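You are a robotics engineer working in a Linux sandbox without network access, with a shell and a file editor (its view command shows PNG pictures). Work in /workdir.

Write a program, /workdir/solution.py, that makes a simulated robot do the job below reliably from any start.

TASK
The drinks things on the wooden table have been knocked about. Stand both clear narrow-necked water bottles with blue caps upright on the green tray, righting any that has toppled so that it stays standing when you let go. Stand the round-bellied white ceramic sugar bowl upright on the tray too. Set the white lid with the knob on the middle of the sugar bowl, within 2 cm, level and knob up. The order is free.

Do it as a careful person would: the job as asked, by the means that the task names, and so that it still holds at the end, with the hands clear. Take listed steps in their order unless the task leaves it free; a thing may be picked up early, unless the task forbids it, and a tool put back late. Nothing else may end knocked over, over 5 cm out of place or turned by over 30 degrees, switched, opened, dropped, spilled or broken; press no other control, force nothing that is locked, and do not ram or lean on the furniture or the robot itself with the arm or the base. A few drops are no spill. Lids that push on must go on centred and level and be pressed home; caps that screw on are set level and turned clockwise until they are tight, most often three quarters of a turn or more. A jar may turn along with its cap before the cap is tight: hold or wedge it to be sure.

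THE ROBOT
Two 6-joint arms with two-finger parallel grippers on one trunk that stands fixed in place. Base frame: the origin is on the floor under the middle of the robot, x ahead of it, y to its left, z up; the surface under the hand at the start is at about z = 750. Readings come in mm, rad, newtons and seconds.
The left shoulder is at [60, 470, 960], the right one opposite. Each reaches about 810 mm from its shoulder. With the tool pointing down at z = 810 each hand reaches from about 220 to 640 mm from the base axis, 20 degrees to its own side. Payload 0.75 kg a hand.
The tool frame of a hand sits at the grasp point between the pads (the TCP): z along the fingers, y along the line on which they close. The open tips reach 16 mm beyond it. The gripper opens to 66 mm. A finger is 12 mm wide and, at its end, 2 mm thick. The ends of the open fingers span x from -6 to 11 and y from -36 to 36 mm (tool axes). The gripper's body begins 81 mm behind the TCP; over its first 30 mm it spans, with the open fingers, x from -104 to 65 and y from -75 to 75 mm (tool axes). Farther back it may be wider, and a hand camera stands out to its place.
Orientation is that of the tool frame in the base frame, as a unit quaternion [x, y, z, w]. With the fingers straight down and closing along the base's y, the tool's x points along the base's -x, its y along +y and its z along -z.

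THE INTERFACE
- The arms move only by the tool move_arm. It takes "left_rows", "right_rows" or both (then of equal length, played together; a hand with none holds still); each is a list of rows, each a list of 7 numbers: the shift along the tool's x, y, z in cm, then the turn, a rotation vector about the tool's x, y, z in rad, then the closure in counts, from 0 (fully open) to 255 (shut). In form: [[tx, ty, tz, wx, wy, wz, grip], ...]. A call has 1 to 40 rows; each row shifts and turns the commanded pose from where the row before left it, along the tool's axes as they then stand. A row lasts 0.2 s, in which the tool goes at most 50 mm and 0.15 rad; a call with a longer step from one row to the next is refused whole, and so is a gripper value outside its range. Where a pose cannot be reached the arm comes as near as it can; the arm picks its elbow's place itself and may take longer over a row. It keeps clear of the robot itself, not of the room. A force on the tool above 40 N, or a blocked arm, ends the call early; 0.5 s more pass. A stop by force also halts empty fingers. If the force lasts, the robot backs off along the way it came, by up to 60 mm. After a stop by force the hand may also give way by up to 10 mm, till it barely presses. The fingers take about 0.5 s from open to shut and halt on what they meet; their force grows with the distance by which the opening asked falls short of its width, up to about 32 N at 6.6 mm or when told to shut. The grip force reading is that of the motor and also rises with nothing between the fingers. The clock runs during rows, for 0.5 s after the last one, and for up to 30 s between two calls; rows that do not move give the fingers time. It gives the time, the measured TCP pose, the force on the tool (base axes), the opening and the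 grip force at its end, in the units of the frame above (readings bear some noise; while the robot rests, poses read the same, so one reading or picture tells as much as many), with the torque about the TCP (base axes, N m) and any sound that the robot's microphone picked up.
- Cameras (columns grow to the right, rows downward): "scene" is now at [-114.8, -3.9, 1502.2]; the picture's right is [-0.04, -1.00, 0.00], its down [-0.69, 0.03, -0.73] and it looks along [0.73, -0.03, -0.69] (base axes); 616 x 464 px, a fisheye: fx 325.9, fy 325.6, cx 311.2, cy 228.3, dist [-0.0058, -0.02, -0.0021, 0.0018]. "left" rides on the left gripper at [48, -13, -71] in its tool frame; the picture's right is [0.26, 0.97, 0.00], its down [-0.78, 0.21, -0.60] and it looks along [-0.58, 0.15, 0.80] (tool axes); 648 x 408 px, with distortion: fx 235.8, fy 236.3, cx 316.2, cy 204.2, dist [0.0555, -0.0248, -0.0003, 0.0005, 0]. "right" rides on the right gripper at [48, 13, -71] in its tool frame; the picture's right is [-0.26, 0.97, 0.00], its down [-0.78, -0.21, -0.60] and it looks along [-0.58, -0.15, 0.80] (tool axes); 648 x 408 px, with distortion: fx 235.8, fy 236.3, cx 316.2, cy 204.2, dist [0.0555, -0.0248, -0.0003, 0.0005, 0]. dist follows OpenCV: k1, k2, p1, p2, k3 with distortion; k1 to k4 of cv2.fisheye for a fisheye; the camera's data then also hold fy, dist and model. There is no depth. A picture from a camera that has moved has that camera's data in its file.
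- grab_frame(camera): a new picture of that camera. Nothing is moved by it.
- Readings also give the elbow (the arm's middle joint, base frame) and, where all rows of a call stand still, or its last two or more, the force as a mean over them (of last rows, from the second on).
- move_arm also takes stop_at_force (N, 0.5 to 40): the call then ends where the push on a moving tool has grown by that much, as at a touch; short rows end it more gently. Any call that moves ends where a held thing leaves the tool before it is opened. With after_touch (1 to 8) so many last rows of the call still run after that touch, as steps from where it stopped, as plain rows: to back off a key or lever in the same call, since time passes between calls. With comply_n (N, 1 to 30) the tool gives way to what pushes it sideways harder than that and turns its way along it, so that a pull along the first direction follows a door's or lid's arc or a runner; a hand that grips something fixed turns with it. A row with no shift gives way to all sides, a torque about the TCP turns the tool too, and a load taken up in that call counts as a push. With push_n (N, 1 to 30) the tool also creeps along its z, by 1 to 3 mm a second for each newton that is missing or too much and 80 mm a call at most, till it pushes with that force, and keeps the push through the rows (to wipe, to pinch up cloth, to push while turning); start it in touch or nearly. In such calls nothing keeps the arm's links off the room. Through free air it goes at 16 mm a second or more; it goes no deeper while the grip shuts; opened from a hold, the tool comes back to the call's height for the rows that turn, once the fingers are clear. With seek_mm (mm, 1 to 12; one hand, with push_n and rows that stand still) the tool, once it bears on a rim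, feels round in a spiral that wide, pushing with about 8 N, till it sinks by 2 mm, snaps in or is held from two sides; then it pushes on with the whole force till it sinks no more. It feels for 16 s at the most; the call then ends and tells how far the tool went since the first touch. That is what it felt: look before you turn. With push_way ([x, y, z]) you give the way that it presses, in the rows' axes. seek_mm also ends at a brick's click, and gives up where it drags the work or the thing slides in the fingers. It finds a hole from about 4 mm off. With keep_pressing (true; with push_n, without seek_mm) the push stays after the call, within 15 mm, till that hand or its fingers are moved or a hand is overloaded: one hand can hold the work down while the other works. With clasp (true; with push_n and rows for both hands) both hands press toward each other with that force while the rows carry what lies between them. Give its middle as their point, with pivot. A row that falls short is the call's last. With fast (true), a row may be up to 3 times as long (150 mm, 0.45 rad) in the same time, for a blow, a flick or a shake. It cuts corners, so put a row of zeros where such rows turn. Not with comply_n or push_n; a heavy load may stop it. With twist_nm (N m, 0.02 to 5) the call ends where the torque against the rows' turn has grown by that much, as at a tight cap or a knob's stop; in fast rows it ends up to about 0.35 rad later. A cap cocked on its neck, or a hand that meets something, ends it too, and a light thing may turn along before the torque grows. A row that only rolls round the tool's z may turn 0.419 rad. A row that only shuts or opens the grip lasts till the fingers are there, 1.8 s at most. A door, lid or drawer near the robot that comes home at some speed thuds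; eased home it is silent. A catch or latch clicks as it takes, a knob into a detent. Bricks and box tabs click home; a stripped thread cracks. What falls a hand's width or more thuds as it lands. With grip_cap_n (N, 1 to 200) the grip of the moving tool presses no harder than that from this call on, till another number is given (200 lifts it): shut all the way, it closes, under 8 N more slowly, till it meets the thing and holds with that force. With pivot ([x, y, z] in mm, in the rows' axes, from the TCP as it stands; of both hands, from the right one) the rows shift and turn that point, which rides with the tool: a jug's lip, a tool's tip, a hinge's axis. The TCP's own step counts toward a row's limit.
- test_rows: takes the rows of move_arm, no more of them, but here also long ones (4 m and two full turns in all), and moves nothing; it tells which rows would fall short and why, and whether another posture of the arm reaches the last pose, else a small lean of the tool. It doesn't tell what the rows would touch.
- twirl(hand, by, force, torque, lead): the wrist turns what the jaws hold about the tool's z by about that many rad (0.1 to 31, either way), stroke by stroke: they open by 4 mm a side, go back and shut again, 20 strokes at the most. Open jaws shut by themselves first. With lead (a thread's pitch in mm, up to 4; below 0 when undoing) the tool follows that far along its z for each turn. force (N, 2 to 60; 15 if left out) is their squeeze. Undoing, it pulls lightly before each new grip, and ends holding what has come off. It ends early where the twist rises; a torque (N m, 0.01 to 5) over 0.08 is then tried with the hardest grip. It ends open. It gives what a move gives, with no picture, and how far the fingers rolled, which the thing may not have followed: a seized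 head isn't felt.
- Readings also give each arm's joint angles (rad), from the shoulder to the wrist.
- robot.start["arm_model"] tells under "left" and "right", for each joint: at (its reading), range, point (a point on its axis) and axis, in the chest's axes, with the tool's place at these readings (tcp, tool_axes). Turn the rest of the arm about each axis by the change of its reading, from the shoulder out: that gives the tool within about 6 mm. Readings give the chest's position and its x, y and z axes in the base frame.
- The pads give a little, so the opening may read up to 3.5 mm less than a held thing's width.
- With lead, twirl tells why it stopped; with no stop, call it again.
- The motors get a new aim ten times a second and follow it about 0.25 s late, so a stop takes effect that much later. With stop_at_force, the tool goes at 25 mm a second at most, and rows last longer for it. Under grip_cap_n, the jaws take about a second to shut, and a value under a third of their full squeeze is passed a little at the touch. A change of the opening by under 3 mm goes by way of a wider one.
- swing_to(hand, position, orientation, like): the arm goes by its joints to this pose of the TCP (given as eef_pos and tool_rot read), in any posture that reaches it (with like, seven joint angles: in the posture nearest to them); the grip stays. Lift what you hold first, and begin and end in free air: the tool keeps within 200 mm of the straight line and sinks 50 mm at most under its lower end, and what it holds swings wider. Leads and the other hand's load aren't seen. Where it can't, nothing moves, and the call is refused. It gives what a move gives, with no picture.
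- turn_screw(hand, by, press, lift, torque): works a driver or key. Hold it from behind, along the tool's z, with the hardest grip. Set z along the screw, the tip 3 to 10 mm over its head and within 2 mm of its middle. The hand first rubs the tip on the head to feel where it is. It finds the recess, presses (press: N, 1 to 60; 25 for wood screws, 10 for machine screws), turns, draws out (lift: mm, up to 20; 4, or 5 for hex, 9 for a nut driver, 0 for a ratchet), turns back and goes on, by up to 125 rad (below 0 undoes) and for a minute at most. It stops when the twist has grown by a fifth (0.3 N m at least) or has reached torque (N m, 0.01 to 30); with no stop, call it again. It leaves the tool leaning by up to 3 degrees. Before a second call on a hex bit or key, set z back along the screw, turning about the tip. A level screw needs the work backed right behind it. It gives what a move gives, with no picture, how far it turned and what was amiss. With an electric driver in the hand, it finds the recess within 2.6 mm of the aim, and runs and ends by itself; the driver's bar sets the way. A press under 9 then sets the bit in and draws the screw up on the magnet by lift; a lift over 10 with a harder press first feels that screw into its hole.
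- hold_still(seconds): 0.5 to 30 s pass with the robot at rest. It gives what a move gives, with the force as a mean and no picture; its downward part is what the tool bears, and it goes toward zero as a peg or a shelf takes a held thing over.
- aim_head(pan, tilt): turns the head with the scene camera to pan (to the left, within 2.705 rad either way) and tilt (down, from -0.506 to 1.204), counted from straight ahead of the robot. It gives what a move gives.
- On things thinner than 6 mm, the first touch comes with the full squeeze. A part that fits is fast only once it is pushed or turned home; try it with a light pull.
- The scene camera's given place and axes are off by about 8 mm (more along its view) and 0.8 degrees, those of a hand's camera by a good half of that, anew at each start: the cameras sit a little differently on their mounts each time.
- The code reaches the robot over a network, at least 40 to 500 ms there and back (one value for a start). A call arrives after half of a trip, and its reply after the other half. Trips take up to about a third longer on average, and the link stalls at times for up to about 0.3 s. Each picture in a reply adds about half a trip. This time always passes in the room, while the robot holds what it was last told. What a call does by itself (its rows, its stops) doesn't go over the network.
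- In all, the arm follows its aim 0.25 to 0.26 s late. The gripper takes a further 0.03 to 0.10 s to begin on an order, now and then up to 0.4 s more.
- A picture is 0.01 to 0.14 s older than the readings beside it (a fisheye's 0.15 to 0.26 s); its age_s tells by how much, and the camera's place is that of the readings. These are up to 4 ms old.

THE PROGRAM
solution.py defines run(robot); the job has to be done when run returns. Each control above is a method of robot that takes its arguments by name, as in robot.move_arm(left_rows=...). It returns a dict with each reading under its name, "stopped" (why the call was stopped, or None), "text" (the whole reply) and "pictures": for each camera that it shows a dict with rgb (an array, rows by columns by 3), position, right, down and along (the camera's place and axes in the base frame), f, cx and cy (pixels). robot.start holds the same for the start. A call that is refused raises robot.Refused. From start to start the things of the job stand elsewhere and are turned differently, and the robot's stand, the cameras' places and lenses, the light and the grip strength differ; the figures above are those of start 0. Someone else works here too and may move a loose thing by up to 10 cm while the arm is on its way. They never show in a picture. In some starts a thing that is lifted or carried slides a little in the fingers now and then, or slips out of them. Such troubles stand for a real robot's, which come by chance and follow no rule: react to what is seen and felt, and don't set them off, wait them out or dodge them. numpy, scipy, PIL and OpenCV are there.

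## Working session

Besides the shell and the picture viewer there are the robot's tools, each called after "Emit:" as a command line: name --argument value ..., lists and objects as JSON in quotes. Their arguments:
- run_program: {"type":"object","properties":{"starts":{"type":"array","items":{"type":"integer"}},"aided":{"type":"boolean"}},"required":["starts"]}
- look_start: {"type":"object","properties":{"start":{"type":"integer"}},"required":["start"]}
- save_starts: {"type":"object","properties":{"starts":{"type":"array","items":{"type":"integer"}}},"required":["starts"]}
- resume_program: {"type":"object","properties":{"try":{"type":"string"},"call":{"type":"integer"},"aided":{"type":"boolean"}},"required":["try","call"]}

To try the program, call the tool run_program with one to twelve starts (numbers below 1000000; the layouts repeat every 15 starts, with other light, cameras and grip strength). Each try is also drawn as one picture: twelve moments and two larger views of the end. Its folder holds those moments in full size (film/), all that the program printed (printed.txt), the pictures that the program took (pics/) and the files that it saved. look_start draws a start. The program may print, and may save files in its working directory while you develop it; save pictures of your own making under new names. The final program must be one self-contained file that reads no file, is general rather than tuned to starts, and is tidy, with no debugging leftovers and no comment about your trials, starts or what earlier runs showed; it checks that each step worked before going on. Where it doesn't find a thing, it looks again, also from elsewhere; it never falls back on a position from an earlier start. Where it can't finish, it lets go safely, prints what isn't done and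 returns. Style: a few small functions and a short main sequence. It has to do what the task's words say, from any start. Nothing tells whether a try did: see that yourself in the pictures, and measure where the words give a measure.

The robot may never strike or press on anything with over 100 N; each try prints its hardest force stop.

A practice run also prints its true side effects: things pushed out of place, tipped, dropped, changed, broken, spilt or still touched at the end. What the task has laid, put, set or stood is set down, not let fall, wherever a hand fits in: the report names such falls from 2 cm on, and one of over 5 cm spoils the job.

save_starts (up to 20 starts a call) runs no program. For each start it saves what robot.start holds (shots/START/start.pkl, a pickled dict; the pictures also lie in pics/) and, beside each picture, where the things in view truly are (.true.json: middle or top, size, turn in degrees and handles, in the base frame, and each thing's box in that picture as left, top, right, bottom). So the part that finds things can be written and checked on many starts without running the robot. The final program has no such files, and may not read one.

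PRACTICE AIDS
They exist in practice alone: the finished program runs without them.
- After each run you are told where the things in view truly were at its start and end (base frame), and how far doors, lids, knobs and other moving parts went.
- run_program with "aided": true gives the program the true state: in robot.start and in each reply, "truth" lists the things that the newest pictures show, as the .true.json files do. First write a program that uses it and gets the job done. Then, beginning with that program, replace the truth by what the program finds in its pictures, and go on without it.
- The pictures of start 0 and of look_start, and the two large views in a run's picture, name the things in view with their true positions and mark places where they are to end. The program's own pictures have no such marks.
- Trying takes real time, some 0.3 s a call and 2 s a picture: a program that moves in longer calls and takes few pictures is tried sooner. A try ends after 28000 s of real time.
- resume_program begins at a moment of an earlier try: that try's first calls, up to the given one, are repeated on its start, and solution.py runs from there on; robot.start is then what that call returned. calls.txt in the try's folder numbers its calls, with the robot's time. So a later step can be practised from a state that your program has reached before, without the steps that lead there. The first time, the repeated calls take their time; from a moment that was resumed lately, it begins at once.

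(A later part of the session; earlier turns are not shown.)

View /workdir/v/a.png

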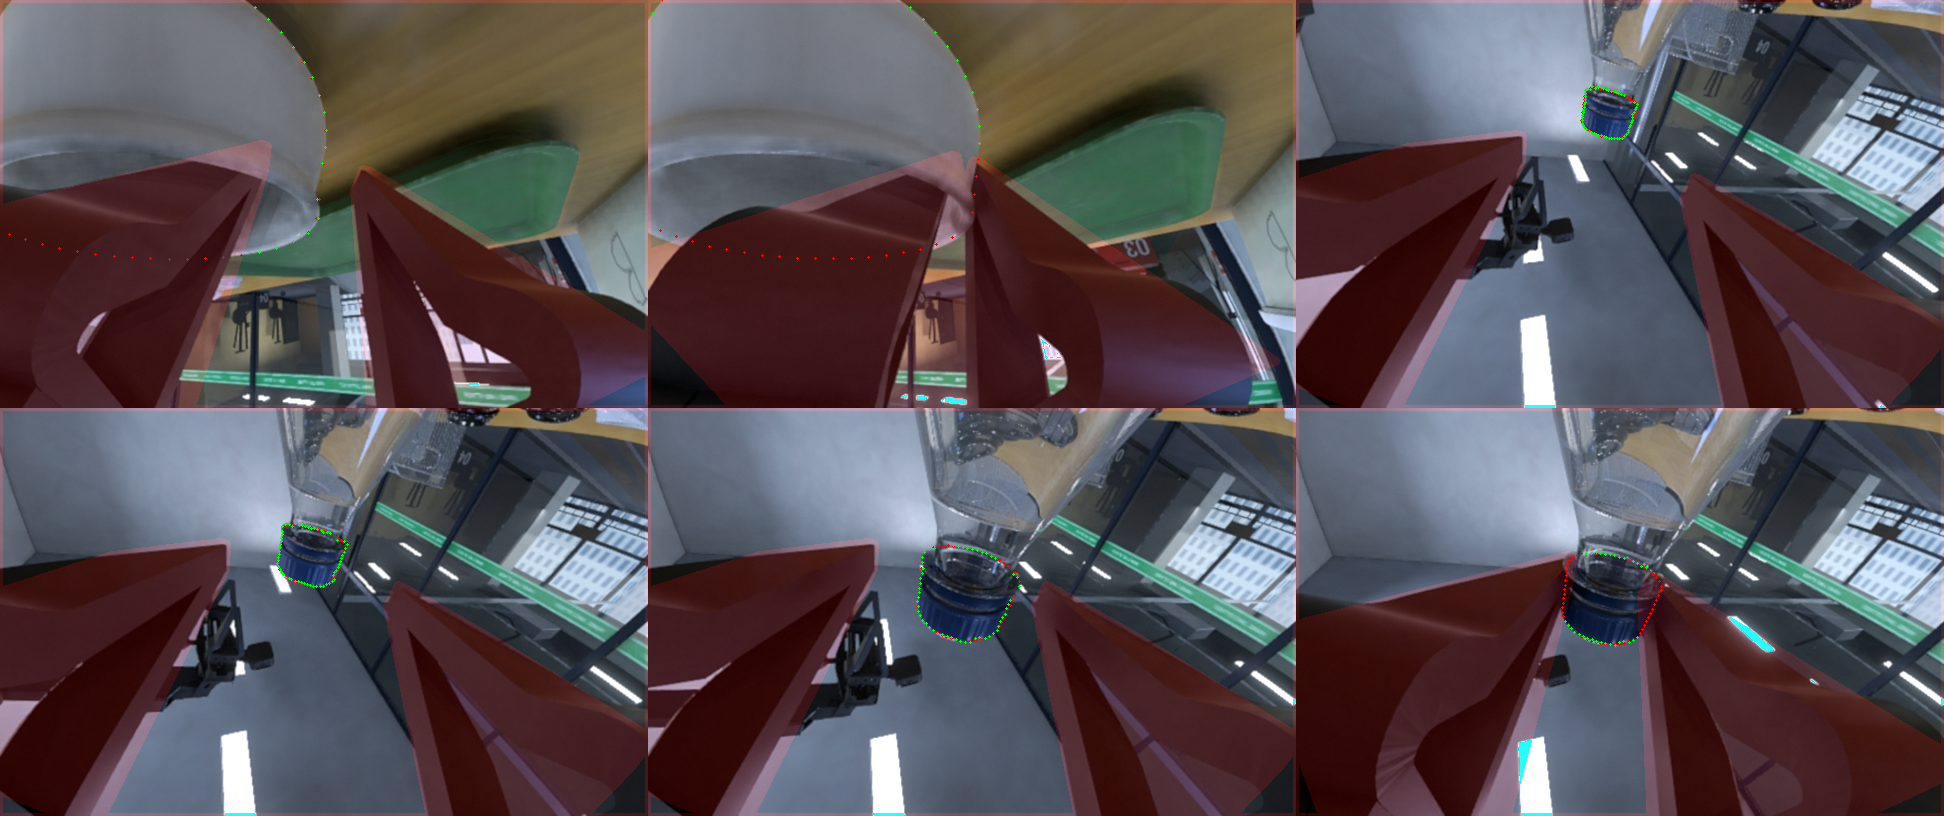

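```bash
cd /workdir; wc -l src/*.py dev/*.py; cat src/a_head.py src/b_things.py src/c_vision.py
```

```text
    66 src/a_head.py
    72 src/b_things.py
   129 src/c_vision.py
    92 src/d_find.py
   169 src/e_arm.py
    78 src/f_calibrate.py
    82 src/g_scene.py
   134 src/h_plan.py
   118 src/i_handle.py
    37 src/j_main.py
    79 dev/bundle.py
    60 dev/bundle2.py
    77 dev/bundle3.py
    59 dev/fing.py
    21 dev/fric.py
    25 dev/hook.py
    18 dev/joints.py
    50 dev/kin.py
    11 dev/lab.py
    35 dev/load.py
   977 dev/main.py
    12 dev/mont.py
     8 dev/pics.py
     9 dev/t_bot.py
    33 dev/t_cal.py
    10 dev/t_deck.py
     6 dev/t_fit.py
    24 dev/t_plan.py
    14 dev/t_show.py
    12 dev/t_survey.py
    14 dev/t_tray.py
    61 dev/vis.py
  2592 total
"""Stand both water bottles and the sugar bowl on the tray, and put the lid on the bowl.

Things are found by fitting their known outlines to the pictures. The same outlines calibrate the
cameras and the joints at the start. Each round surveys the table and moves one thing.
Lengths are in mm, angles in rad, places in the base frame.
"""
from dataclasses import dataclass, replace

import cv2
import numpy as np
from scipy import ndimage
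from scipy.spatial.transform import Rotation

TABLE = 750.0
UP = np.array([0.0, 0.0, 1.0])
SHOULDERS = {"left": np.array([60.0, 470.0, 960.0]), "right": np.array([60.0, -470.0, 960.0])}


class Trouble(Exception):
    """A step did not work; the table has to be surveyed again."""


# ---------------------------------------------------------------- geometry

def turn(vector):
    vector = np.asarray(vector, float)
    return Rotation.from_rotvec(vector.reshape(-1, 3)).as_matrix().reshape(*vector.shape, 3)


def unit(v):
    return v / (np.linalg.norm(v, axis=-1, keepdims=True) + 1e-9)


def frame(axes=np.eye(3), origin=(0, 0, 0)):
    matrix = np.tile(np.eye(4), (*axes.shape[:-2], 1, 1))
    matrix[..., :3, :3], matrix[..., :3, 3] = axes, origin
    return matrix


def nudge(six):
    """The frame of a shift and a rotation vector."""
    return frame(turn(six[3:]), six[:3])


def apply(matrix, points):
    return points @ np.swapaxes(matrix[..., :3, :3], -1, -2) + matrix[..., None, :3, 3]


def grid(*ranges):
    return np.stack(np.meshgrid(*ranges, indexing="ij"), -1).astype(float)


def solve(misfit, spread, guess, noise, rounds=3):
    """Robust least squares, with a prior of the given spread about zero."""
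    x = np.array(guess, float)
    for _ in range(rounds):
        error = misfit(x)
        slopes = np.array([misfit(x + step) - error for step in np.diag(spread / 100)]).T * 100
        move = np.zeros(len(x))
        for _ in range(4):
            weighted = slopes.T / (noise ** 2 + (error + slopes @ move) ** 2) / 4
            move = -np.linalg.solve(weighted @ slopes + np.eye(len(x)), weighted @ error + x / spread)
        x += move * spread
    return x


# ---------------------------------------------------------------- the things

# Profiles are (radius, height) about a thing's origin: its foot, or the middle of a bottle's cap.
PROFILES = {
    "bowl": [(28.4, 0), (38.6, 16), (43, 26), (44.5, 33), (44, 40), (42, 46), (39.2, 62), (38.5, 65)],
    "lid": [(39.2, 8), (36.5, 11.3)],
    "bottle": [(15.6, -12), (14.9, 5), (13.8, 6.5)],
}
BODIES = {
    "bowl": [(28, 0), (39, 16), (44.5, 33), (39, 65)],
    "lid": [(32, 0), (39, 8), (10, 36)],
    "bottle": [(32, -209.5), (32, -175), (32, -140), (32, -105), (32, -75), (24, -45), (16, -20), (16, 6.5)],
}
COLOURS = {"bowl": "white", "lid": "white", "bottle": "blue", "tray": "green"}
TRAY_HALF, TRAY_FLOOR, TRAY_RIM = np.array([215.0, 160.0]), 4.0, 22.0
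BOWL_HEIGHT, LID_SEAT, KNOB = 65.0, 58.0, 31.5
CAP_HEIGHT, BOTTLE_RADIUS, LABEL = 209.5, 32.0, (97.0, 149.0)


def ring(radius, height, count=72):
    a = np.arange(count) * 2 * np.pi / count
    return np.c_[radius * np.cos(a), radius * np.sin(a), np.full(count, height)]


def tray_edge(inset, height):
    corners = ring(53 - inset, height)
    corners[:, :2] += np.where(corners[:, :2] > 0, 1, -1) * (TRAY_HALF - 53)
    return corners


SHAPES = {kind: np.vstack([ring(*circle) for circle in profile]) for kind, profile in PROFILES.items()}
SHAPES["tray"] = np.vstack([tray_edge(0, TRAY_RIM - 3), tray_edge(17, 2)])


@dataclass(eq=False)
class Thing:
    kind: str
    pose: np.ndarray
    score: float = 0.0

    @property
    def at(self):
        return self.pose[:3, 3]

    @property
    def axis(self):
        return self.pose[:3, 2]

    @property
    def upright(self):
        return self.axis[2] > 0.7

    @property
    def body(self):
        """Rings of points on its surface, from the foot up."""
        return apply(self.pose, np.array([ring(*circle, 16) for circle in BODIES[self.kind]]))

    def within(self, outer):
        """The thing, given in this frame, in the frame outside it."""
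        return replace(self, pose=outer @ self.pose)


def shifted(thing, six):
    """The thing after a shift and a turn about its origin, both along the base axes."""
    return replace(thing, pose=frame(turn(six[3:]) @ thing.pose[:3, :3], thing.at + six[:3]))


def lying(heading):
    """The axes of a bottle that lies with its cap toward this heading."""
    return turn(UP * heading) @ turn([0, np.pi / 2, 0])


# ---------------------------------------------------------------- seeing

class View:
    """A picture with its camera's pose and lens, and the part of it that no finger hides."""

    def __init__(self, picture):
        axes = np.array([picture["right"], picture["down"], picture["along"]]).T
        self.picture, self.pose = picture, frame(Rotation.from_matrix(axes).as_matrix(), picture["position"])
        r, g, b = picture["rgb"].astype(np.float32).transpose(2, 0, 1)
        self.layers = {"white": np.minimum(r, b), "blue": b - 1.4 * r, "green": 150 * (g - r) / (g + r + 10),
                       "dark": -60 * np.log(np.maximum(r, b) + 30), "label": b, "wood": (r - b) / (r + b + 20),
                       "clear": np.pad(np.ones_like(r)[3:-3, 3:-3], 3)}

    def project(self, points, pose=None):
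        pose = self.pose if pose is None else pose
        q, k, lens = (points - pose[:3, 3]) @ pose[:3, :3], self.picture["dist"], self.picture
        r = np.hypot(q[..., 0], q[..., 1]) + 1e-9
        if lens["model"] == "fisheye":
            t = np.arctan2(r, q[..., 2])
            bent = t * np.polyval([*k[::-1], 1], t * t)
        else:
            t = r / np.maximum(q[..., 2], r / 2.2)
            bent = t * np.polyval([k[4], k[1], k[0], 1], t * t)
        return q[..., :2] * (bent / r)[..., None] * [lens["f"], lens["fy"]] + [lens["cx"], lens["cy"]]

    def read(self, layer, pixels):
        mode = "constant" if layer == "clear" else "nearest"
        return ndimage.map_coordinates(self.layers[layer], [pixels[..., 1], pixels[..., 0]], order=1, mode=mode)

    def hide(self, points):
        hull = cv2.convexHull(self.project(points).round().astype(np.int32))
        cv2.fillConvexPoly(self.layers["clear"], hull, 0)
        cv2.polylines(self.layers["clear"], [hull], True, 0, 5)


@dataclass
class Trace:
    """Points on a model's outline, and the edges in a picture that belong to them."""
    view: View
    points: np.ndarray
    pixels: np.ndarray
    normals: np.ndarray
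    visible: float

    def misfit(self, pose, camera=None):
        return ((self.view.project(apply(pose, self.points), camera) - self.pixels) * self.normals).sum(1)


def outline(view, shape, pose, count=64):
    """Points of a convex shape's outline, running clockwise in the picture, and their tangents."""
    q = apply(np.linalg.inv(view.pose) @ pose, shape)
    flat = q[:, :2] / np.maximum(q[:, 2:], 20)
    hull = cv2.convexHull(flat.astype(np.float32) * 1000, returnPoints=False)[:, 0]
    hull = np.r_[hull, hull[0]]
    way = np.r_[0, np.cumsum(np.linalg.norm(np.diff(flat[hull], axis=0), axis=1) + 1e-9)]
    place = np.interp((np.arange(count) + 0.5) / count * way[-1], way, np.arange(len(hull)))
    start = shape[hull[place.astype(int)]]
    sides = shape[hull[place.astype(int) + 1]] - start
    return start + place[:, None] % 1 * sides, unit(sides)


def trace(view, layer, pose, points, tangents, reach):
    """Look across an outline, this many pixels either way, for the steepest fall of a layer."""
    pixels = view.project(apply(pose, points))
    along = unit(view.project(apply(pose, points + 0.1 * tangents)) - pixels)
    normals = np.c_[along[:, 1], -along[:, 0]]
    steps = np.arange(-reach - 1, reach + 1.1, 0.25)
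    values = view.read(layer, pixels[:, None] + steps[:, None] * normals[:, None])
    fall = -4 * ndimage.gaussian_filter1d(values, 3, order=1)[:, 3:-3]
    best = fall.argmax(1)
    edges = pixels + steps[3 + best, None] * normals
    clear = (view.read("clear", pixels) > 0.99) & (view.read("clear", edges) > 0.99)
    good = clear & (fall.max(1) > 3.5) & (best > 0) & (best < fall.shape[1] - 1)
    return Trace(view, points[good], edges[good], normals[good], clear.sum())


def trace_thing(view, thing, reach=2.5):
    return trace(view, COLOURS[thing.kind], thing.pose, *outline(view, SHAPES[thing.kind], thing.pose), reach)


def fit(view, thing, spread, doubt=6.0):
    """Move a thing by up to about `doubt` till its outline lies on the picture's edges.

    `spread` tells how freely it may shift and turn along the base axes. Its score becomes the
    share of its visible outline that has an edge."""
    pixel = np.linalg.norm(thing.at - view.pose[:3, 3]) / view.picture["f"]
    six, spread = np.zeros(6), np.maximum(spread, 1e-4)
    for reach in np.geomspace(max(doubt / pixel, 2.5), 2, 4):
        found = trace_thing(view, shifted(thing, six), reach)
        six = solve(lambda x: found.misfit(shifted(thing, x).pose), spread, six, reach / 5, rounds=2)
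    thing = shifted(thing, six)
    close = np.exp(-(found.misfit(thing.pose) / np.hypot(0.7, 1.1 / pixel)) ** 2)
    return replace(thing, score=close.sum() / max(found.visible, 32))


def likely_places(view, kind, places, count):
    """Of a 5 mm grid of places, those where a round thing's outline has the most contrast."""
    sight = unit(places - view.pose[:3, 3])[..., None, :]
    across = unit(np.cross(sight, UP))
    a = np.arange(16)[:, None] * np.pi / 8
    outward = np.cos(a) * across + np.sin(a) * np.cross(sight, across)
    profile = np.array(PROFILES[kind])
    extent = np.stack([np.hypot(outward[..., 0], outward[..., 1]), outward[..., 2]], -1) @ profile.T
    circle = profile[extent.argmax(-1)]
    edge = places[..., None, :] + circle[..., :1] * unit(outward * [1, 1, 0]) + circle[..., 1:] * UP
    inner, outer = view.project(edge - 5 * outward), view.project(edge + 5 * outward)
    clear = view.read("clear", inner) * view.read("clear", outer)
    contrast = view.read(COLOURS[kind], inner) - view.read(COLOURS[kind], outer)
    score = (np.tanh(contrast / 60) * clear).sum(-1) / np.maximum(clear.sum(-1), 11)
    peaks = (score == ndimage.maximum_filter(score, 5)) & (score > 0.25)
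    return places[peaks][np.argsort(-score[peaks])[:count]]


def label_contrast(view, cap, axes):
    """How much a label stands out, for a bottle with its cap here and each of these axes."""
    sight = unit(cap - axes * np.mean(LABEL) - view.pose[:3, 3])
    across = unit(np.cross(axes, sight))
    facing = np.cross(axes, across)

    def brightness(downs, sides):
        down, side = grid(downs, sides).reshape(-1, 2).T[:, :, None, None]
        bulge = np.sqrt(np.maximum(BOTTLE_RADIUS ** 2 - side ** 2, 0))
        return view.read("label", view.project(cap - down * axes + side * across + bulge * facing)).mean(0)

    band, width = np.linspace(LABEL[0] + 5, LABEL[1] - 5, 5), np.linspace(-26, 26, 7)
    around = brightness([LABEL[0] - 12, LABEL[1] + 12], width) + brightness(band, [-40, 40])
    return brightness(band, width) - around / 2
```

```bash
cd /workdir; cat src/d_find.py src/e_arm.py
```

```text
# ---------------------------------------------------------------- finding

ON_TABLE = np.array([10, 10, 0, 0, 0, 0.0])
NEARBY = np.array([10, 10, 6, 0.02, 0.02, 0.05])
TABLE_X, TABLE_Y = np.arange(100, 1000, 5.0), np.arange(-650, 650, 5.0)


def table_grid(height):
    return grid(TABLE_X, TABLE_Y, [TABLE + height])[:, :, 0]


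def bare_wood(view):
    """The cells of the table's grid where this view shows wood."""
    pixels = view.project(table_grid(0))
    return ndimage.binary_opening(view.read("wood", pixels) * view.read("clear", pixels) > 0.06)


def best(things, least=0.0):
    return max((thing for thing in things if thing.score > least), key=lambda thing: thing.score, default=None)


def find_near(view, thing, radius, spread=NEARBY):
    """The thing as this view shows it within about `radius` of where it is expected, or None."""
    steps = np.arange(-radius, radius + 1, 5)
    places = likely_places(view, thing.kind, thing.at + grid(steps, steps, [-6, 0, 6]), 3)
    guesses = [thing] + [replace(thing, pose=frame(thing.pose[:3, :3], place)) for place in places]
    return best([fit(view, guess, spread) for guess in guesses], 0.55)


def find_tray(view):
    green = view.read("green", view.project(table_grid(TRAY_RIM / 2))) > 15
    green = ndimage.binary_opening(green, iterations=3)
    patches, count = ndimage.label(ndimage.binary_dilation(green, iterations=8))
    if not count:
        return None
    cells = np.argwhere(green & (patches == np.bincount(patches[green]).argmax()))
    (i, j), sides, degrees = cv2.minAreaRect(cells.astype(np.float32))
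    yaw = np.radians(degrees + 90 * (sides[0] < sides[1]))
    guess = Thing("tray", frame(turn(UP * yaw), [TABLE_X[0] + 5 * i, TABLE_Y[0] + 5 * j, TABLE]))
    return best([fit(view, guess, [20, 20, 0, 0, 0, 0.1], 20)], 0.3)


def hollowness(view, at, height):
    """How much darker a white thing is inside a circle at this height than on that circle."""
    inside, edge = (view.read("white", view.project(at + ring(radius, height))) for radius in (24, 35))
    return 1 - np.percentile(inside, 30) / np.percentile(edge, 70)


def find_china(view):
    """The bowl and the lid; a lid that covers the bowl is found on it."""
    def candidates(kind):
        places = likely_places(view, kind, table_grid(0), 6)
        return [fit(view, Thing(kind, frame(origin=place)), ON_TABLE) for place in places]

    bowls = candidates("bowl")
    bowl = best([bowl for bowl in bowls if hollowness(view, bowl.at, BOWL_HEIGHT) > 0.25], 0.55)
    if bowl is None and (bowl := best(bowls, 0.6)):
        return bowl, Thing("lid", frame(origin=bowl.at + UP * LID_SEAT))
    return bowl, best([lid for lid in candidates("lid") if hollowness(view, lid.at, 12) < 0.25], 0.55)


def rate_bottle(view, place, turns):
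    """The bottle with its cap near this place and the best of these turns, with a score."""
    bottle = Thing("bottle", frame(turns[0], place))
    for _ in range(2):
        contrast = label_contrast(view, bottle.at, turns[:, :, 2])
        bottle = fit(view, Thing("bottle", frame(turns[contrast.argmax()], bottle.at)), ON_TABLE)
    blue = np.median(view.read("blue", view.project(apply(bottle.pose, ring(8, -3)))))
    beside = np.percentile(view.read("white", view.project(bottle.at + ring(25, 0))), 85)
    rating = contrast.max() / 25 if bottle.upright else min(contrast.max() / 80, (80 / beside) ** 2)
    return replace(bottle, score=bottle.score * np.clip(blue / 40, 0, 1) * np.clip(rating, 0, 1))


def find_bottles(view):
    """Up to two bottles: a blue cap, with a label below it or beside it."""
    headings = np.array([lying(heading) for heading in np.radians(range(0, 360, 2))])
    found = [rate_bottle(view, place, turns) for height, turns in ((CAP_HEIGHT, np.eye(3)[None]), (BOTTLE_RADIUS, headings))
             for place in likely_places(view, "bottle", table_grid(height), 8)]
    bottles = []
    while len(bottles) < 2 and (bottle := best(found, 0.3)):
        bottles.append(bottle)
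        found = [other for other in found if not explains(view, bottle, other.at)]
    return bottles


def explains(view, bottle, point):
    """Whether a point appears on this bottle's cap or label."""
    parts = unit(bottle.at - np.c_[[0, *LABEL, np.mean(LABEL)]] * bottle.axis - view.pose[:3, 3])
    apart = np.linalg.norm(np.cross(parts, unit(point - view.pose[:3, 3])), axis=1)
    return (apart * np.linalg.norm(bottle.at - view.pose[:3, 3]) < [18, 32, 32, 32]).any()


# ---------------------------------------------------------------- the arms

# A pose is (heading, reach, height, pitch, roll) about the shoulder; at pitch 0 the fingers point down.
JOINT_AXES = np.eye(3)[[2, 1, 1, 2, 1, 2]]
LINKS = np.array([[0, 0, 0], [60, 0, 300], [0, 0, 300], [0, 0, 0], [0, 0, 0], [0, 0, 200]])
JOINT_LIMITS = np.array([[-2.5, -1.7, 0.1, -1, -1.7, -2.95], [2.5, 1.15, 2.95, 1, 2.1, 2.95]])
LEADS = np.radians([[-0.15, -0.8, -0.3, 0, -0.15, -0.2], [0.15, 0.4, 0.3, 0, 0.15, 0.2]])
NEAR_ENOUGH = np.radians([0.12, 0.12, 0.17, 1, 0.35, 0.6])
PLAY = np.radians([0.3, 0.2, 0.2, 0.9, 0.4, 0.6])
OPEN, TRAVEL_HEIGHT = 66.2, 1100.0
PARKED = np.array([0, 240, 1130, 0.2, 0])
FINGER = np.array([[10, 0, 15.6], [-0.5, 0, 15.6], [10, 2.5, 15.6], [-0.5, 2.5, 15.6], [17.9, 0, -20], [-7.7, 0, -20],
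                   [17.9, 12, -20], [-7.7, 12, -20], [27, 0, -55], [-15, 0, -55], [27, 30, -55], [-15, 30, -55]])
FINGER_EDGES = np.array([[[17.87, 44.65, -20], [10.02, 31.6, 15.64]], [[10.02, 33, 15.64], [-0.53, 33, 15.64]],
                         [[-0.53, 33, 15.64], [-7.74, 33, -20]]])


def chain(hand, angles):
    """The tool's frame at these joint angles."""
    tool = frame(origin=SHOULDERS[hand])
    for angle, axis, link in zip(np.moveaxis(angles, -1, 0), JOINT_AXES, LINKS):
        tool = tool @ frame(turn(angle[..., None] * axis)) @ frame(origin=link)
    return tool


def backed(pose, distance):
    """The pose drawn back along the fingers."""
    pose = np.array(pose, float)
    pose[..., 1] -= distance * np.sin(pose[..., 3])
    pose[..., 2] += distance * np.cos(pose[..., 3])
    return pose


def lifted(pose, height):
    return pose + np.multiply.outer(height, [0, 0, 1, 0, 0])


def stretch(pose):
    """The wrist's distance from the shoulder, and its angle from straight above it."""
    wrist = backed(pose, 200)
    return np.hypot(wrist[..., 1], wrist[..., 2] - 960), np.arctan2(wrist[..., 1], wrist[..., 2] - 960)


def joints(pose):
    distance, lean = stretch(pose)
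    distance, upper, bend = np.clip(distance, 50, 602), np.hypot(60, 300), np.arctan2(60, 300)
    shoulder = lean - np.arccos((distance ** 2 + 60 ** 2) / (2 * upper * distance)) - bend
    forearm = lean + np.arccos((distance ** 2 - 60 ** 2) / (600 * distance))
    return np.stack([pose[..., 0], shoulder, forearm - shoulder, 0 * lean, np.pi - pose[..., 3] - forearm, pose[..., 4]], -1)


def reachable(pose):
    angles, distance = joints(pose), stretch(pose)[0]
    return (distance > 140) & (distance < 586) & ((angles > JOINT_LIMITS[0]) & (angles < JOINT_LIMITS[1])).all(-1)


def pose_for(hand, point, places, pitch, roll):
    """The poses that bring a point, given in the tool's frame, to these places."""
    out, aside, up = turn([0, np.pi - pitch, 0]) @ turn(UP * roll) @ point
    x, y, _ = np.moveaxis(places - SHOULDERS[hand], -1, 0)
    ahead = np.sqrt(np.maximum(x * x + y * y - aside ** 2, 1))
    heading = np.arctan2(y, x) - np.arctan2(aside, ahead)
    return np.stack(np.broadcast_arrays(heading, ahead - out, places[..., 2] - up, pitch, roll), -1)


def raised(pose):
    """The pose at travel height, with the fingers pitched up as far as the reach asks."""
    options = np.linspace(pose, [*pose[:3], max(pose[3], 1.6), pose[4]], 30)
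    options[:, 2] = max(pose[2], TRAVEL_HEIGHT)
    return options[np.maximum(stretch(options)[0], 560).argmin()]


class Arm:
    """One arm, moved in true poses.

    A joint trails its command by a lead that depends on the way it turns and is learnt on the go."""

    def __init__(self, robot, hand):
        self.robot, self.hand, self.grip = robot, hand, 0
        self.offsets, self.mount = np.zeros(6), None
        self.note(robot.start)
        self.restart()

    def note(self, reply):
        mirror = -1 if self.hand == "left" else 1
        self.angles = np.delete(reply[f"{self.hand}_joint angles"], 2) * [mirror, 1, 1, mirror, 1, mirror]
        self.opening = reply[f"{self.hand}_opening"]

    def restart(self):
        """Go on from where the arm stands."""
        self.pose, self.aim = self.reached, self.angles
        self.leads, self.rising = LEADS.copy(), np.zeros(6, int)

    @property
    def tool(self):
        return chain(self.hand, self.angles + self.offsets)

    @property
    def reached(self):
        x, y, z = self.tool[:3, 3] - SHOULDERS[self.hand]
        axes = turn(UP * -np.arctan2(y, x)) @ self.tool[:3, :3]
        pitch, roll = np.arctan2(axes[0, 2], -axes[2, 2]), np.arctan2(axes[1, 0], axes[1, 1])
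        return np.array([np.arctan2(y, x), np.hypot(x, y), z + 960, pitch, roll])

    @property
    def error(self):
        """How far the tool is aside from, beyond and above the pose that is asked for."""
        return (self.reached - self.pose)[:3] * [self.pose[1], 1, 1]

    def play(self, rows):
        for first in range(0, len(rows), 40):
            reply = self.robot.move_arm(**{f"{self.hand}_rows": rows[first:first + 40]})
            self.note(reply)
            if reply["stopped"] or any("out of reach" in key for key in reply):
                self.restart()
                raise Trouble(f"the {self.hand} arm stopped short: {reply['stopped'] or 'out of reach'}")

    def follow(self, path, learn=True):
        """Pass through these poses, with a row or more to each."""
        rows, before = [], joints(self.reached)
        for goal in joints(path):
            moves = abs(goal - before) > NEAR_ENOUGH
            self.rising, before = np.where(moves, goal > before, self.rising), np.where(moves, goal, before)
            aim = goal - self.offsets + self.leads[self.rising, range(6)]
            count = int(abs(aim - self.aim) @ [20, 20, 14, 8, 8, 8]) + 1
            tools, self.aim = chain(self.hand, np.linspace(self.aim, aim, count + 1)), aim
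            for step in np.linalg.inv(tools[:-1]) @ tools[1:]:
                rows.append([*step[:3, 3] / 10, *Rotation.from_matrix(step[:3, :3]).as_rotvec(), self.grip])
        self.pose = path[-1]
        self.play(rows + [[0] * 6 + [self.grip]])
        short = joints(self.pose) - joints(self.reached)
        self.leads[self.rising, range(6)] += learn * (abs(short) > NEAR_ENOUGH) * np.clip(short, -0.02, 0.02)

    def move(self, pose, speed=40.0):
        """Go to a pose at about this many mm a row."""
        way = np.linalg.norm((pose - self.pose) * [self.pose[1], 1, 1, 300, 300])
        self.follow(np.linspace(self.pose, pose, int(way / speed) + 2)[1:])

    def settle(self, within=1.5):
        for _ in range(5):
            if np.linalg.norm(self.error) > within:
                self.move(self.pose)

    def travel(self, pose):
        """Go to a pose over the top of everything."""
        for stop in (raised(self.pose), raised(pose), pose):
            if not np.allclose(stop, self.pose):
                self.move(stop)

    def set_fingers(self, opening, rows=1):
        grips = np.linspace(self.grip, 255 * (1 - opening / OPEN), rows + 1)[1:].round().astype(int).tolist()
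        self.grip = grips[-1]
        self.play([[0] * 6 + [grip] for grip in grips])

    def snap(self):
        return View(self.robot.grab_frame(camera=self.hand)["pictures"][self.hand])

    def place_view(self, view, angles):
        """Give a view its true pose, and hide the fingers in it."""
        view.pose = self.mount
        for side in (-1, 1):
            view.hide((FINGER + [0, self.opening / 2, 0]) * [1, side, 1])
        view.pose = chain(self.hand, angles + self.offsets) @ self.mount
        return view

    def look(self):
        return self.place_view(self.snap(), self.angles)
```

```bash
cd /workdir; cat src/f_calibrate.py src/g_scene.py src/h_plan.py
```

```text
# ---------------------------------------------------------------- calibration

VIEWPOINTS = {
    "left": [(-0.69, 298, 1050, 0, 0), (-1.0, 405, 1040, 0.1, 0), (-0.66, 342, 1090, 1.3, 2.9)],
    "right": [(0.85, 305, 1090, 0, 0), (1.09, 474, 1050, 0.1, 0), (0.76, 304, 1090, 1.3, -2.9)],
}


def find_mount(views, given):
    """The hand camera's true frame on the tool, from the edges of the open fingers."""
    edges = np.vstack([FINGER_EDGES[:, ::-1], FINGER_EDGES * [1, -1, 1]])
    share = np.linspace(0.1, 0.9, 8)[:, None, None]
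    points = (edges[:, 0] + share * (edges[:, 1] - edges[:, 0])).reshape(-1, 3)
    tangents = np.tile(unit(edges[:, 1] - edges[:, 0]), (len(share), 1))
    view, six = View(views[0].picture), np.zeros(6)
    view.layers["dark"] = np.mean([other.layers["dark"] for other in views], 0)
    for reach in (35, 25, 20, 12, 8, 5, 3):
        view.pose = given @ nudge(six)
        found = trace(view, "dark", np.eye(4), points, tangents, reach)
        six = solve(lambda x: found.misfit(np.eye(4), given @ nudge(x)), np.repeat([3, 0.005], 3), six, reach / 8)
    return given @ nudge(six)


def adjust(overview, things, shots):
    """The scene camera's error and each arm's joint offsets that make all pictures agree.

    Each shot is an arm, its joint angles and its view; its joints have some play of their own."""
    spreads = [np.repeat([10, 0.014], 3), *[np.radians([1.5, 1.5, 1.5, 3, 3, 3])] * 2, *[PLAY] * len(shots),
               *[[20, 20, 0.001, 1e-4, 1e-4, 0.04]] * len(things)]

    def unpack(x):
        camera, left, right, *rest = x.reshape(-1, 6)
        offsets = {"left": left, "right": right}
        cameras = [chain(arm.hand, angles + offsets[arm.hand] + play) @ arm.mount for (arm, angles, _), play in zip(shots, rest)]
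        return [given @ nudge(camera)] + cameras, [shifted(thing, six) for thing, six in zip(things, rest[len(shots):])]

    def misfit(x):
        cameras, placed = unpack(x)
        return np.concatenate([found.misfit(thing.pose, camera) for camera, row in zip(cameras, traces) for thing, found in zip(placed, row)])

    views, given, x = [overview] + [view for _, _, view in shots], overview.pose, np.zeros(6 * len(spreads))
    for reach in (40, 30, 20, 12, 8, 5, 3, 2.5):
        cameras, placed = unpack(x)
        for view, camera in zip(views, cameras):
            view.pose = camera
        traces = [[trace_thing(view, thing, min(reach, 4) if view is overview else reach) for thing in placed] for view in views]
        x = solve(misfit, np.ravel(spreads), x, reach / 6, rounds=1)
    print("calib", np.degrees(x.reshape(-1, 6)[1:3]).round(1).tolist(), [int(100 * np.mean(np.concatenate([abs(f.misfit(t.pose)) < 1 for t, f in zip(placed, row)]))) for row in traces])  #DBG
    return x.reshape(-1, 6)[:3]


class Head:
    def __init__(self, robot):
        self.robot, self.error = robot, np.zeros(6)
        self.wood = None  # where the hands saw bare wood; the head may see glare there

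    def look(self, pan=0.0):
        self.robot.aim_head(pan=pan, tilt=0.95)
        view = View(self.robot.grab_frame(camera="scene")["pictures"]["scene"])
        view.pose = view.pose @ nudge(self.error)
        return view


def calibrate(head, arms):
    overview, shots = head.look(), []
    things = [thing for thing in (find_tray(overview), *find_china(overview), *find_bottles(overview)) if thing]
    for arm in arms:
        views = []
        for pose in VIEWPOINTS[arm.hand]:
            arm.travel(np.array(pose))
            views.append((arm.angles, arm.snap()))
        arm.mount = find_mount([view for _, view in views], np.linalg.inv(chain(arm.hand, arm.angles)) @ views[-1][1].pose)
        shots += [(arm, angles, arm.place_view(view, angles)) for angles, view in views]
        arm.travel(PARKED)
    head.error, arms[0].offsets, arms[1].offsets = adjust(overview, things, shots)
    head.wood = np.any([bare_wood(view) for _, _, view in shots], 0)


# ---------------------------------------------------------------- the table

DECK, MARGIN = 45.0, 10.0
CLUTTER = (120.0, 55.0)  # its height is not known: keep above the first if there is a way, else above the second


def cells(points):
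    """The cells of the table's grid under these points."""
    i = np.clip(np.round((points[..., 0] - TABLE_X[0]) / 5).astype(int), 0, len(TABLE_X) - 1)
    return i, np.clip(np.round((points[..., 1] - TABLE_Y[0]) / 5).astype(int), 0, len(TABLE_Y) - 1)


def hull_mask(i, j):
    mask = np.zeros((len(TABLE_X), len(TABLE_Y)), np.uint8)
    return cv2.fillConvexPoly(mask, cv2.convexHull(np.c_[j.ravel(), i.ravel()].astype(np.int32)), 1) > 0


class Scene:
    """What is where on the table."""

    def __init__(self, view, wood):
        self.view, self.wood = view, wood
        self.tray, self.bowl, self.lid, self.bottles = None, None, None, []
        self.add(view)

    def add(self, view):
        """Take from a view what is not known yet."""
        self.tray = self.tray or find_tray(view)
        bowl, lid = find_china(view)
        self.bowl, self.lid = self.bowl or bowl, self.lid or lid
        for bottle in find_bottles(view):
            if len(self.bottles) < 2 and not any(explains(view, known, bottle.at) for known in self.bottles):
                self.bottles.append(bottle)

    @property
    def things(self):
        return [thing for thing in (self.bowl, self.lid, *self.bottles) if thing]

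    @property
    def missing(self):
        return [name for name, thing in zip(("tray", "bowl", "lid", "second bottle"), (self.tray, self.bowl, self.lid, self.bottles[1:])) if not thing]

    def inset(self, places):
        """How far inside the tray's outer edge these places lie."""
        return (TRAY_HALF - abs((places - self.tray.at) @ self.tray.pose[:3, :2])).min(-1)

    def on_tray(self, thing):
        return thing.upright and self.inset(thing.at) > 55

    def heights(self, without, clutter_height):
        """The height over the table of all but one thing, widened by a margin.

        What is neither wood, tray nor a thing of the job is clutter."""
        view, places = View(self.view.picture), table_grid(0)
        view.pose = self.view.pose
        for points in [thing.body.reshape(-1, 3) for thing in self.things] + [apply(self.tray.pose, SHAPES["tray"])]:
            view.hide(points)
        table = hull_mask(*np.nonzero(bare_wood(view))) & (places[..., 0] > 195)
        seen = ndimage.binary_erosion(table & (view.read("clear", view.project(places)) > 0.99))
        clutter = ndimage.binary_opening(seen & ~bare_wood(view) & ~self.wood, iterations=2)
        heights = np.where(ndimage.binary_dilation(clutter), clutter_height, np.where(table, 0, DECK))
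        heights = np.where(self.inset(places) > 30, TRAY_FLOOR, np.where(self.inset(places) > 0, TRAY_RIM, heights))
        for body in (thing.body for thing in self.things if thing is not without):
            for piece in zip(body, body[1:]):
                heights = np.maximum(heights, hull_mask(*cells(np.array(piece))) * (np.array(piece)[..., 2].max() - TABLE))
        return ndimage.maximum_filter(heights, footprint=np.hypot(*grid(range(-2, 3), range(-2, 3)).T) <= MARGIN / 5 + 0.3)


def survey(head, arms):
    """Look the table over, and look again from elsewhere while something is missing."""
    scene = Scene(head.look(), head.wood)
    for arm in arms[::-1]:
        for pose in VIEWPOINTS[arm.hand]:
            if scene.missing:
                print("  missing", scene.missing)  #DBG
                arm.travel(np.array(pose))
                scene.add(arm.look())
        arm.travel(PARKED)
    print("survey", *[f"{t.kind}{t.at.round().astype(int).tolist()}{t.score:.2f}" for t in [scene.tray] + scene.things if t])  #DBG
    return scene


# ---------------------------------------------------------------- planning

STANDOFF, CLEARANCE = 90.0, 14.0
HAND = np.vstack([grid([-1, 10], [-34, 34], [16]).reshape(-1, 3), grid([-15, 27], [-62, 62], [-55]).reshape(-1, 3),
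                  grid(np.linspace(-104, 65, 5), np.linspace(-75, 75, 5), [-81, -120]).reshape(-1, 3),
                  grid([-50, 0, 50], [-50, 0, 50], [-165, -210, -250]).reshape(-1, 3)])


@dataclass
class Pinch:
    """How a kind of thing is held."""
    height: float  # of the pinched part over the thing's origin
    point: tuple  # where that part lies in the tool's frame
    opening: float  # of the fingers on the way in and out
    widths: tuple  # between which the fingers halt on it
    pitches: tuple  # to be tried in this order


PINCHES = {
    "bowl": Pinch(BOWL_HEIGHT - 14, (4, 0, 4), 36, (1, 14), (0.52, 0.35, 0.7, 0.9)),
    "lid": Pinch(KNOB, (4, 0, 9), 50, (8, 26), (0.49, 0.3, 0.7)),
    "bottle": Pinch(-1.5, (4, 0, 2), OPEN, (20, 36), (1.05, 1.3, 1.55, 0.8, 0, 0.25, 0.5)),
}
WALL_RADIUS, WALL_LEAN = 38.5, 0.22


@dataclass
class Grasp:
    arm: Arm
    pitch: float
    side: int  # which of the bowl's walls is pinched; 0 for other things

    def pose(self, thing):
        pinch, (x, y, _) = PINCHES[thing.kind], thing.at - SHOULDERS[self.arm.hand]
        axis = thing.axis @ turn(UP * np.arctan2(y, x)) @ turn([0, np.pi - self.pitch, 0])
        roll = np.arctan2(-axis[1], -axis[0]) + np.arcsin(self.side * WALL_LEAN / (np.hypot(*axis[:2]) + 1e-9))
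        roll = np.clip(roll, -2.9, 2.9)
        axis = axis @ turn(UP * roll)
        origin = pinch.point - pinch.height * axis - self.side * WALL_RADIUS * unit([0, 1, 0] - axis[1] * axis)
        return pose_for(self.arm.hand, origin, thing.at, self.pitch, roll)

    def held(self, thing):
        """The thing in the tool's frame."""
        return thing.within(np.linalg.inv(chain(self.arm.hand, joints(self.pose(thing)))))


def depth(hand, poses, points, heights):
    """How far the deepest of these tool points lies under the heights, in each pose."""
    points = apply(chain(hand, joints(poses)), points)
    return (heights[cells(points)] + TABLE - points[..., 2]).max(-1)


def accessible(hand, poses, heights):
    """Whether the open hand gets into these poses and out again."""
    way = np.array([backed(poses, distance) for distance in np.linspace(0, STANDOFF, 4)])
    return (reachable(way) & (depth(hand, way, HAND, heights) < -3)).all(0)


def upright_poses(hand, held, places):
    """The poses in which a held thing stands upright on these places."""
    x, y, z = held.axis
    foot = held.at + held.axis * BODIES[held.kind][0][1]
    return pose_for(hand, foot, places, np.arccos(-z), np.arctan2(y, -x))


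def best_place(arm, held, places, worth, heights):
    """Of these places the one of the most worth where the hand can stand its thing, or None."""
    poses = upright_poses(arm.hand, held, places)
    good = accessible(arm.hand, poses, heights) & (depth(arm.hand, poses, held.body.reshape(-1, 3), heights) < 1)
    return places[good][worth[good].argmax()] if good.any() else None


def distances(places, point):
    return np.linalg.norm((places - point)[..., :2], axis=-1)


def tray_places(scene, thing, hand):
    """Places on the tray and their worth: apart from other things, from the rim and from the other arm's corner."""
    places = table_grid(TRAY_FLOOR)[::2, ::2]
    places = places[scene.inset(places) > 70]
    others = [other for other in scene.things if other is not thing]
    taken = [other.at for other in others]
    if any(other.kind == "bottle" and not scene.on_tray(other) for other in others):
        taken.append(places[distances(places, SHOULDERS["right" if hand == "left" else "left"]).argmin()])
    room = np.min([np.minimum(distances(places, point), 150) for point in taken], 0)
    return places, room + np.minimum(scene.inset(places), 90) - 0.3 * distances(places, SHOULDERS[hand])


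def relay_places(scene, thing, hand, heights):
    """Free places on the table within the other arm's reach, and their worth."""
    places, room = table_grid(0)[::2, ::2], 5 * ndimage.distance_transform_edt(heights == 0)[::2, ::2]
    reach = distances(places, SHOULDERS["right" if hand == "left" else "left"])
    good = (room > 40) & (reach > 300) & (reach < 700)
    return places[good], (np.minimum(room, 75) - 0.1 * reach - 0.1 * distances(places, thing.at))[good]


def plan(scene, arms, thing, heights):
    """A grasp and the place to take the thing to: its goal, or else a place for the other arm to go on from."""
    sides = (1, -1) if thing.kind == "bowl" else (0,)
    grasps = [Grasp(arm, pitch, side) for arm in arms for pitch in PINCHES[thing.kind].pitches for side in sides
              if pitch > 0 or not thing.upright]
    grasps = [grasp for grasp in grasps if accessible(grasp.arm.hand, grasp.pose(thing), heights)
              and (thing.kind != "bottle" or -0.1 < -grasp.held(thing).axis[2] < 0.72)]
    for grasp in grasps:
        if thing.kind == "lid":
            seat = scene.bowl.at + UP * LID_SEAT
            if accessible(grasp.arm.hand, upright_poses(grasp.arm.hand, grasp.held(thing), seat + UP * 10), heights):
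                return grasp, seat
        elif (place := best_place(grasp.arm, grasp.held(thing), *tray_places(scene, thing, grasp.arm.hand), heights)) is not None:
            return grasp, place
    for grasp in grasps if len({grasp.arm for grasp in grasps}) == 1 else []:
        if (place := best_place(grasp.arm, grasp.held(thing), *relay_places(scene, thing, grasp.arm.hand, heights), heights)) is not None:
            return grasp, place
    return None


def low_path(arm, held, goal, heights):
    """The way to the goal, by one detour at most, that keeps the held thing nearest to the table."""
    start, body = arm.pose, held.body.reshape(-1, 3)
    detours = grid(np.linspace(-0.3, 1.3, 5), np.linspace(-150, 150, 7), np.linspace(-150, 150, 7), [0.5, 1]).reshape(-1, 4)
    vias = start + np.where(np.arange(5) < 3, detours[:, :1], detours[:, 3:]) * (goal - start)
    vias[:, :2] += detours[:, 1:3] / [start[1], 1]
    paths = np.concatenate([np.linspace(start, vias, 21, axis=1)[:, :-1], np.linspace(vias, goal, 21, axis=1)], 1)
    paths = lifted(paths, depth(arm.hand, paths, np.vstack([body, HAND]), 0 * heights))
    middles = apply(chain(arm.hand, joints(paths)), body.mean(0, keepdims=True))[:, :, 0]
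    steps = np.linalg.norm(np.diff(middles, axis=1, prepend=middles[:, :1]), axis=2)
    extra = np.where(steps.cumsum(1) > 15, depth(arm.hand, paths, np.vstack([body, HAND]), heights), 0)
    extra = ndimage.maximum_filter1d(extra, 5, axis=1)
    paths = lifted(paths, extra + CLEARANCE)
    cost = ((extra + 15 + 150 * (heights[cells(middles)] == DECK)) * steps).sum(1) / 300 + extra.max(1) + 1000 * (~reachable(paths)).mean(1)
    print("  path: lift", extra[cost.argmin()].max().round(), "length", steps[cost.argmin()].sum().round(), "cost", cost.min().round())  #DBG
    return paths[cost.argmin()]
```

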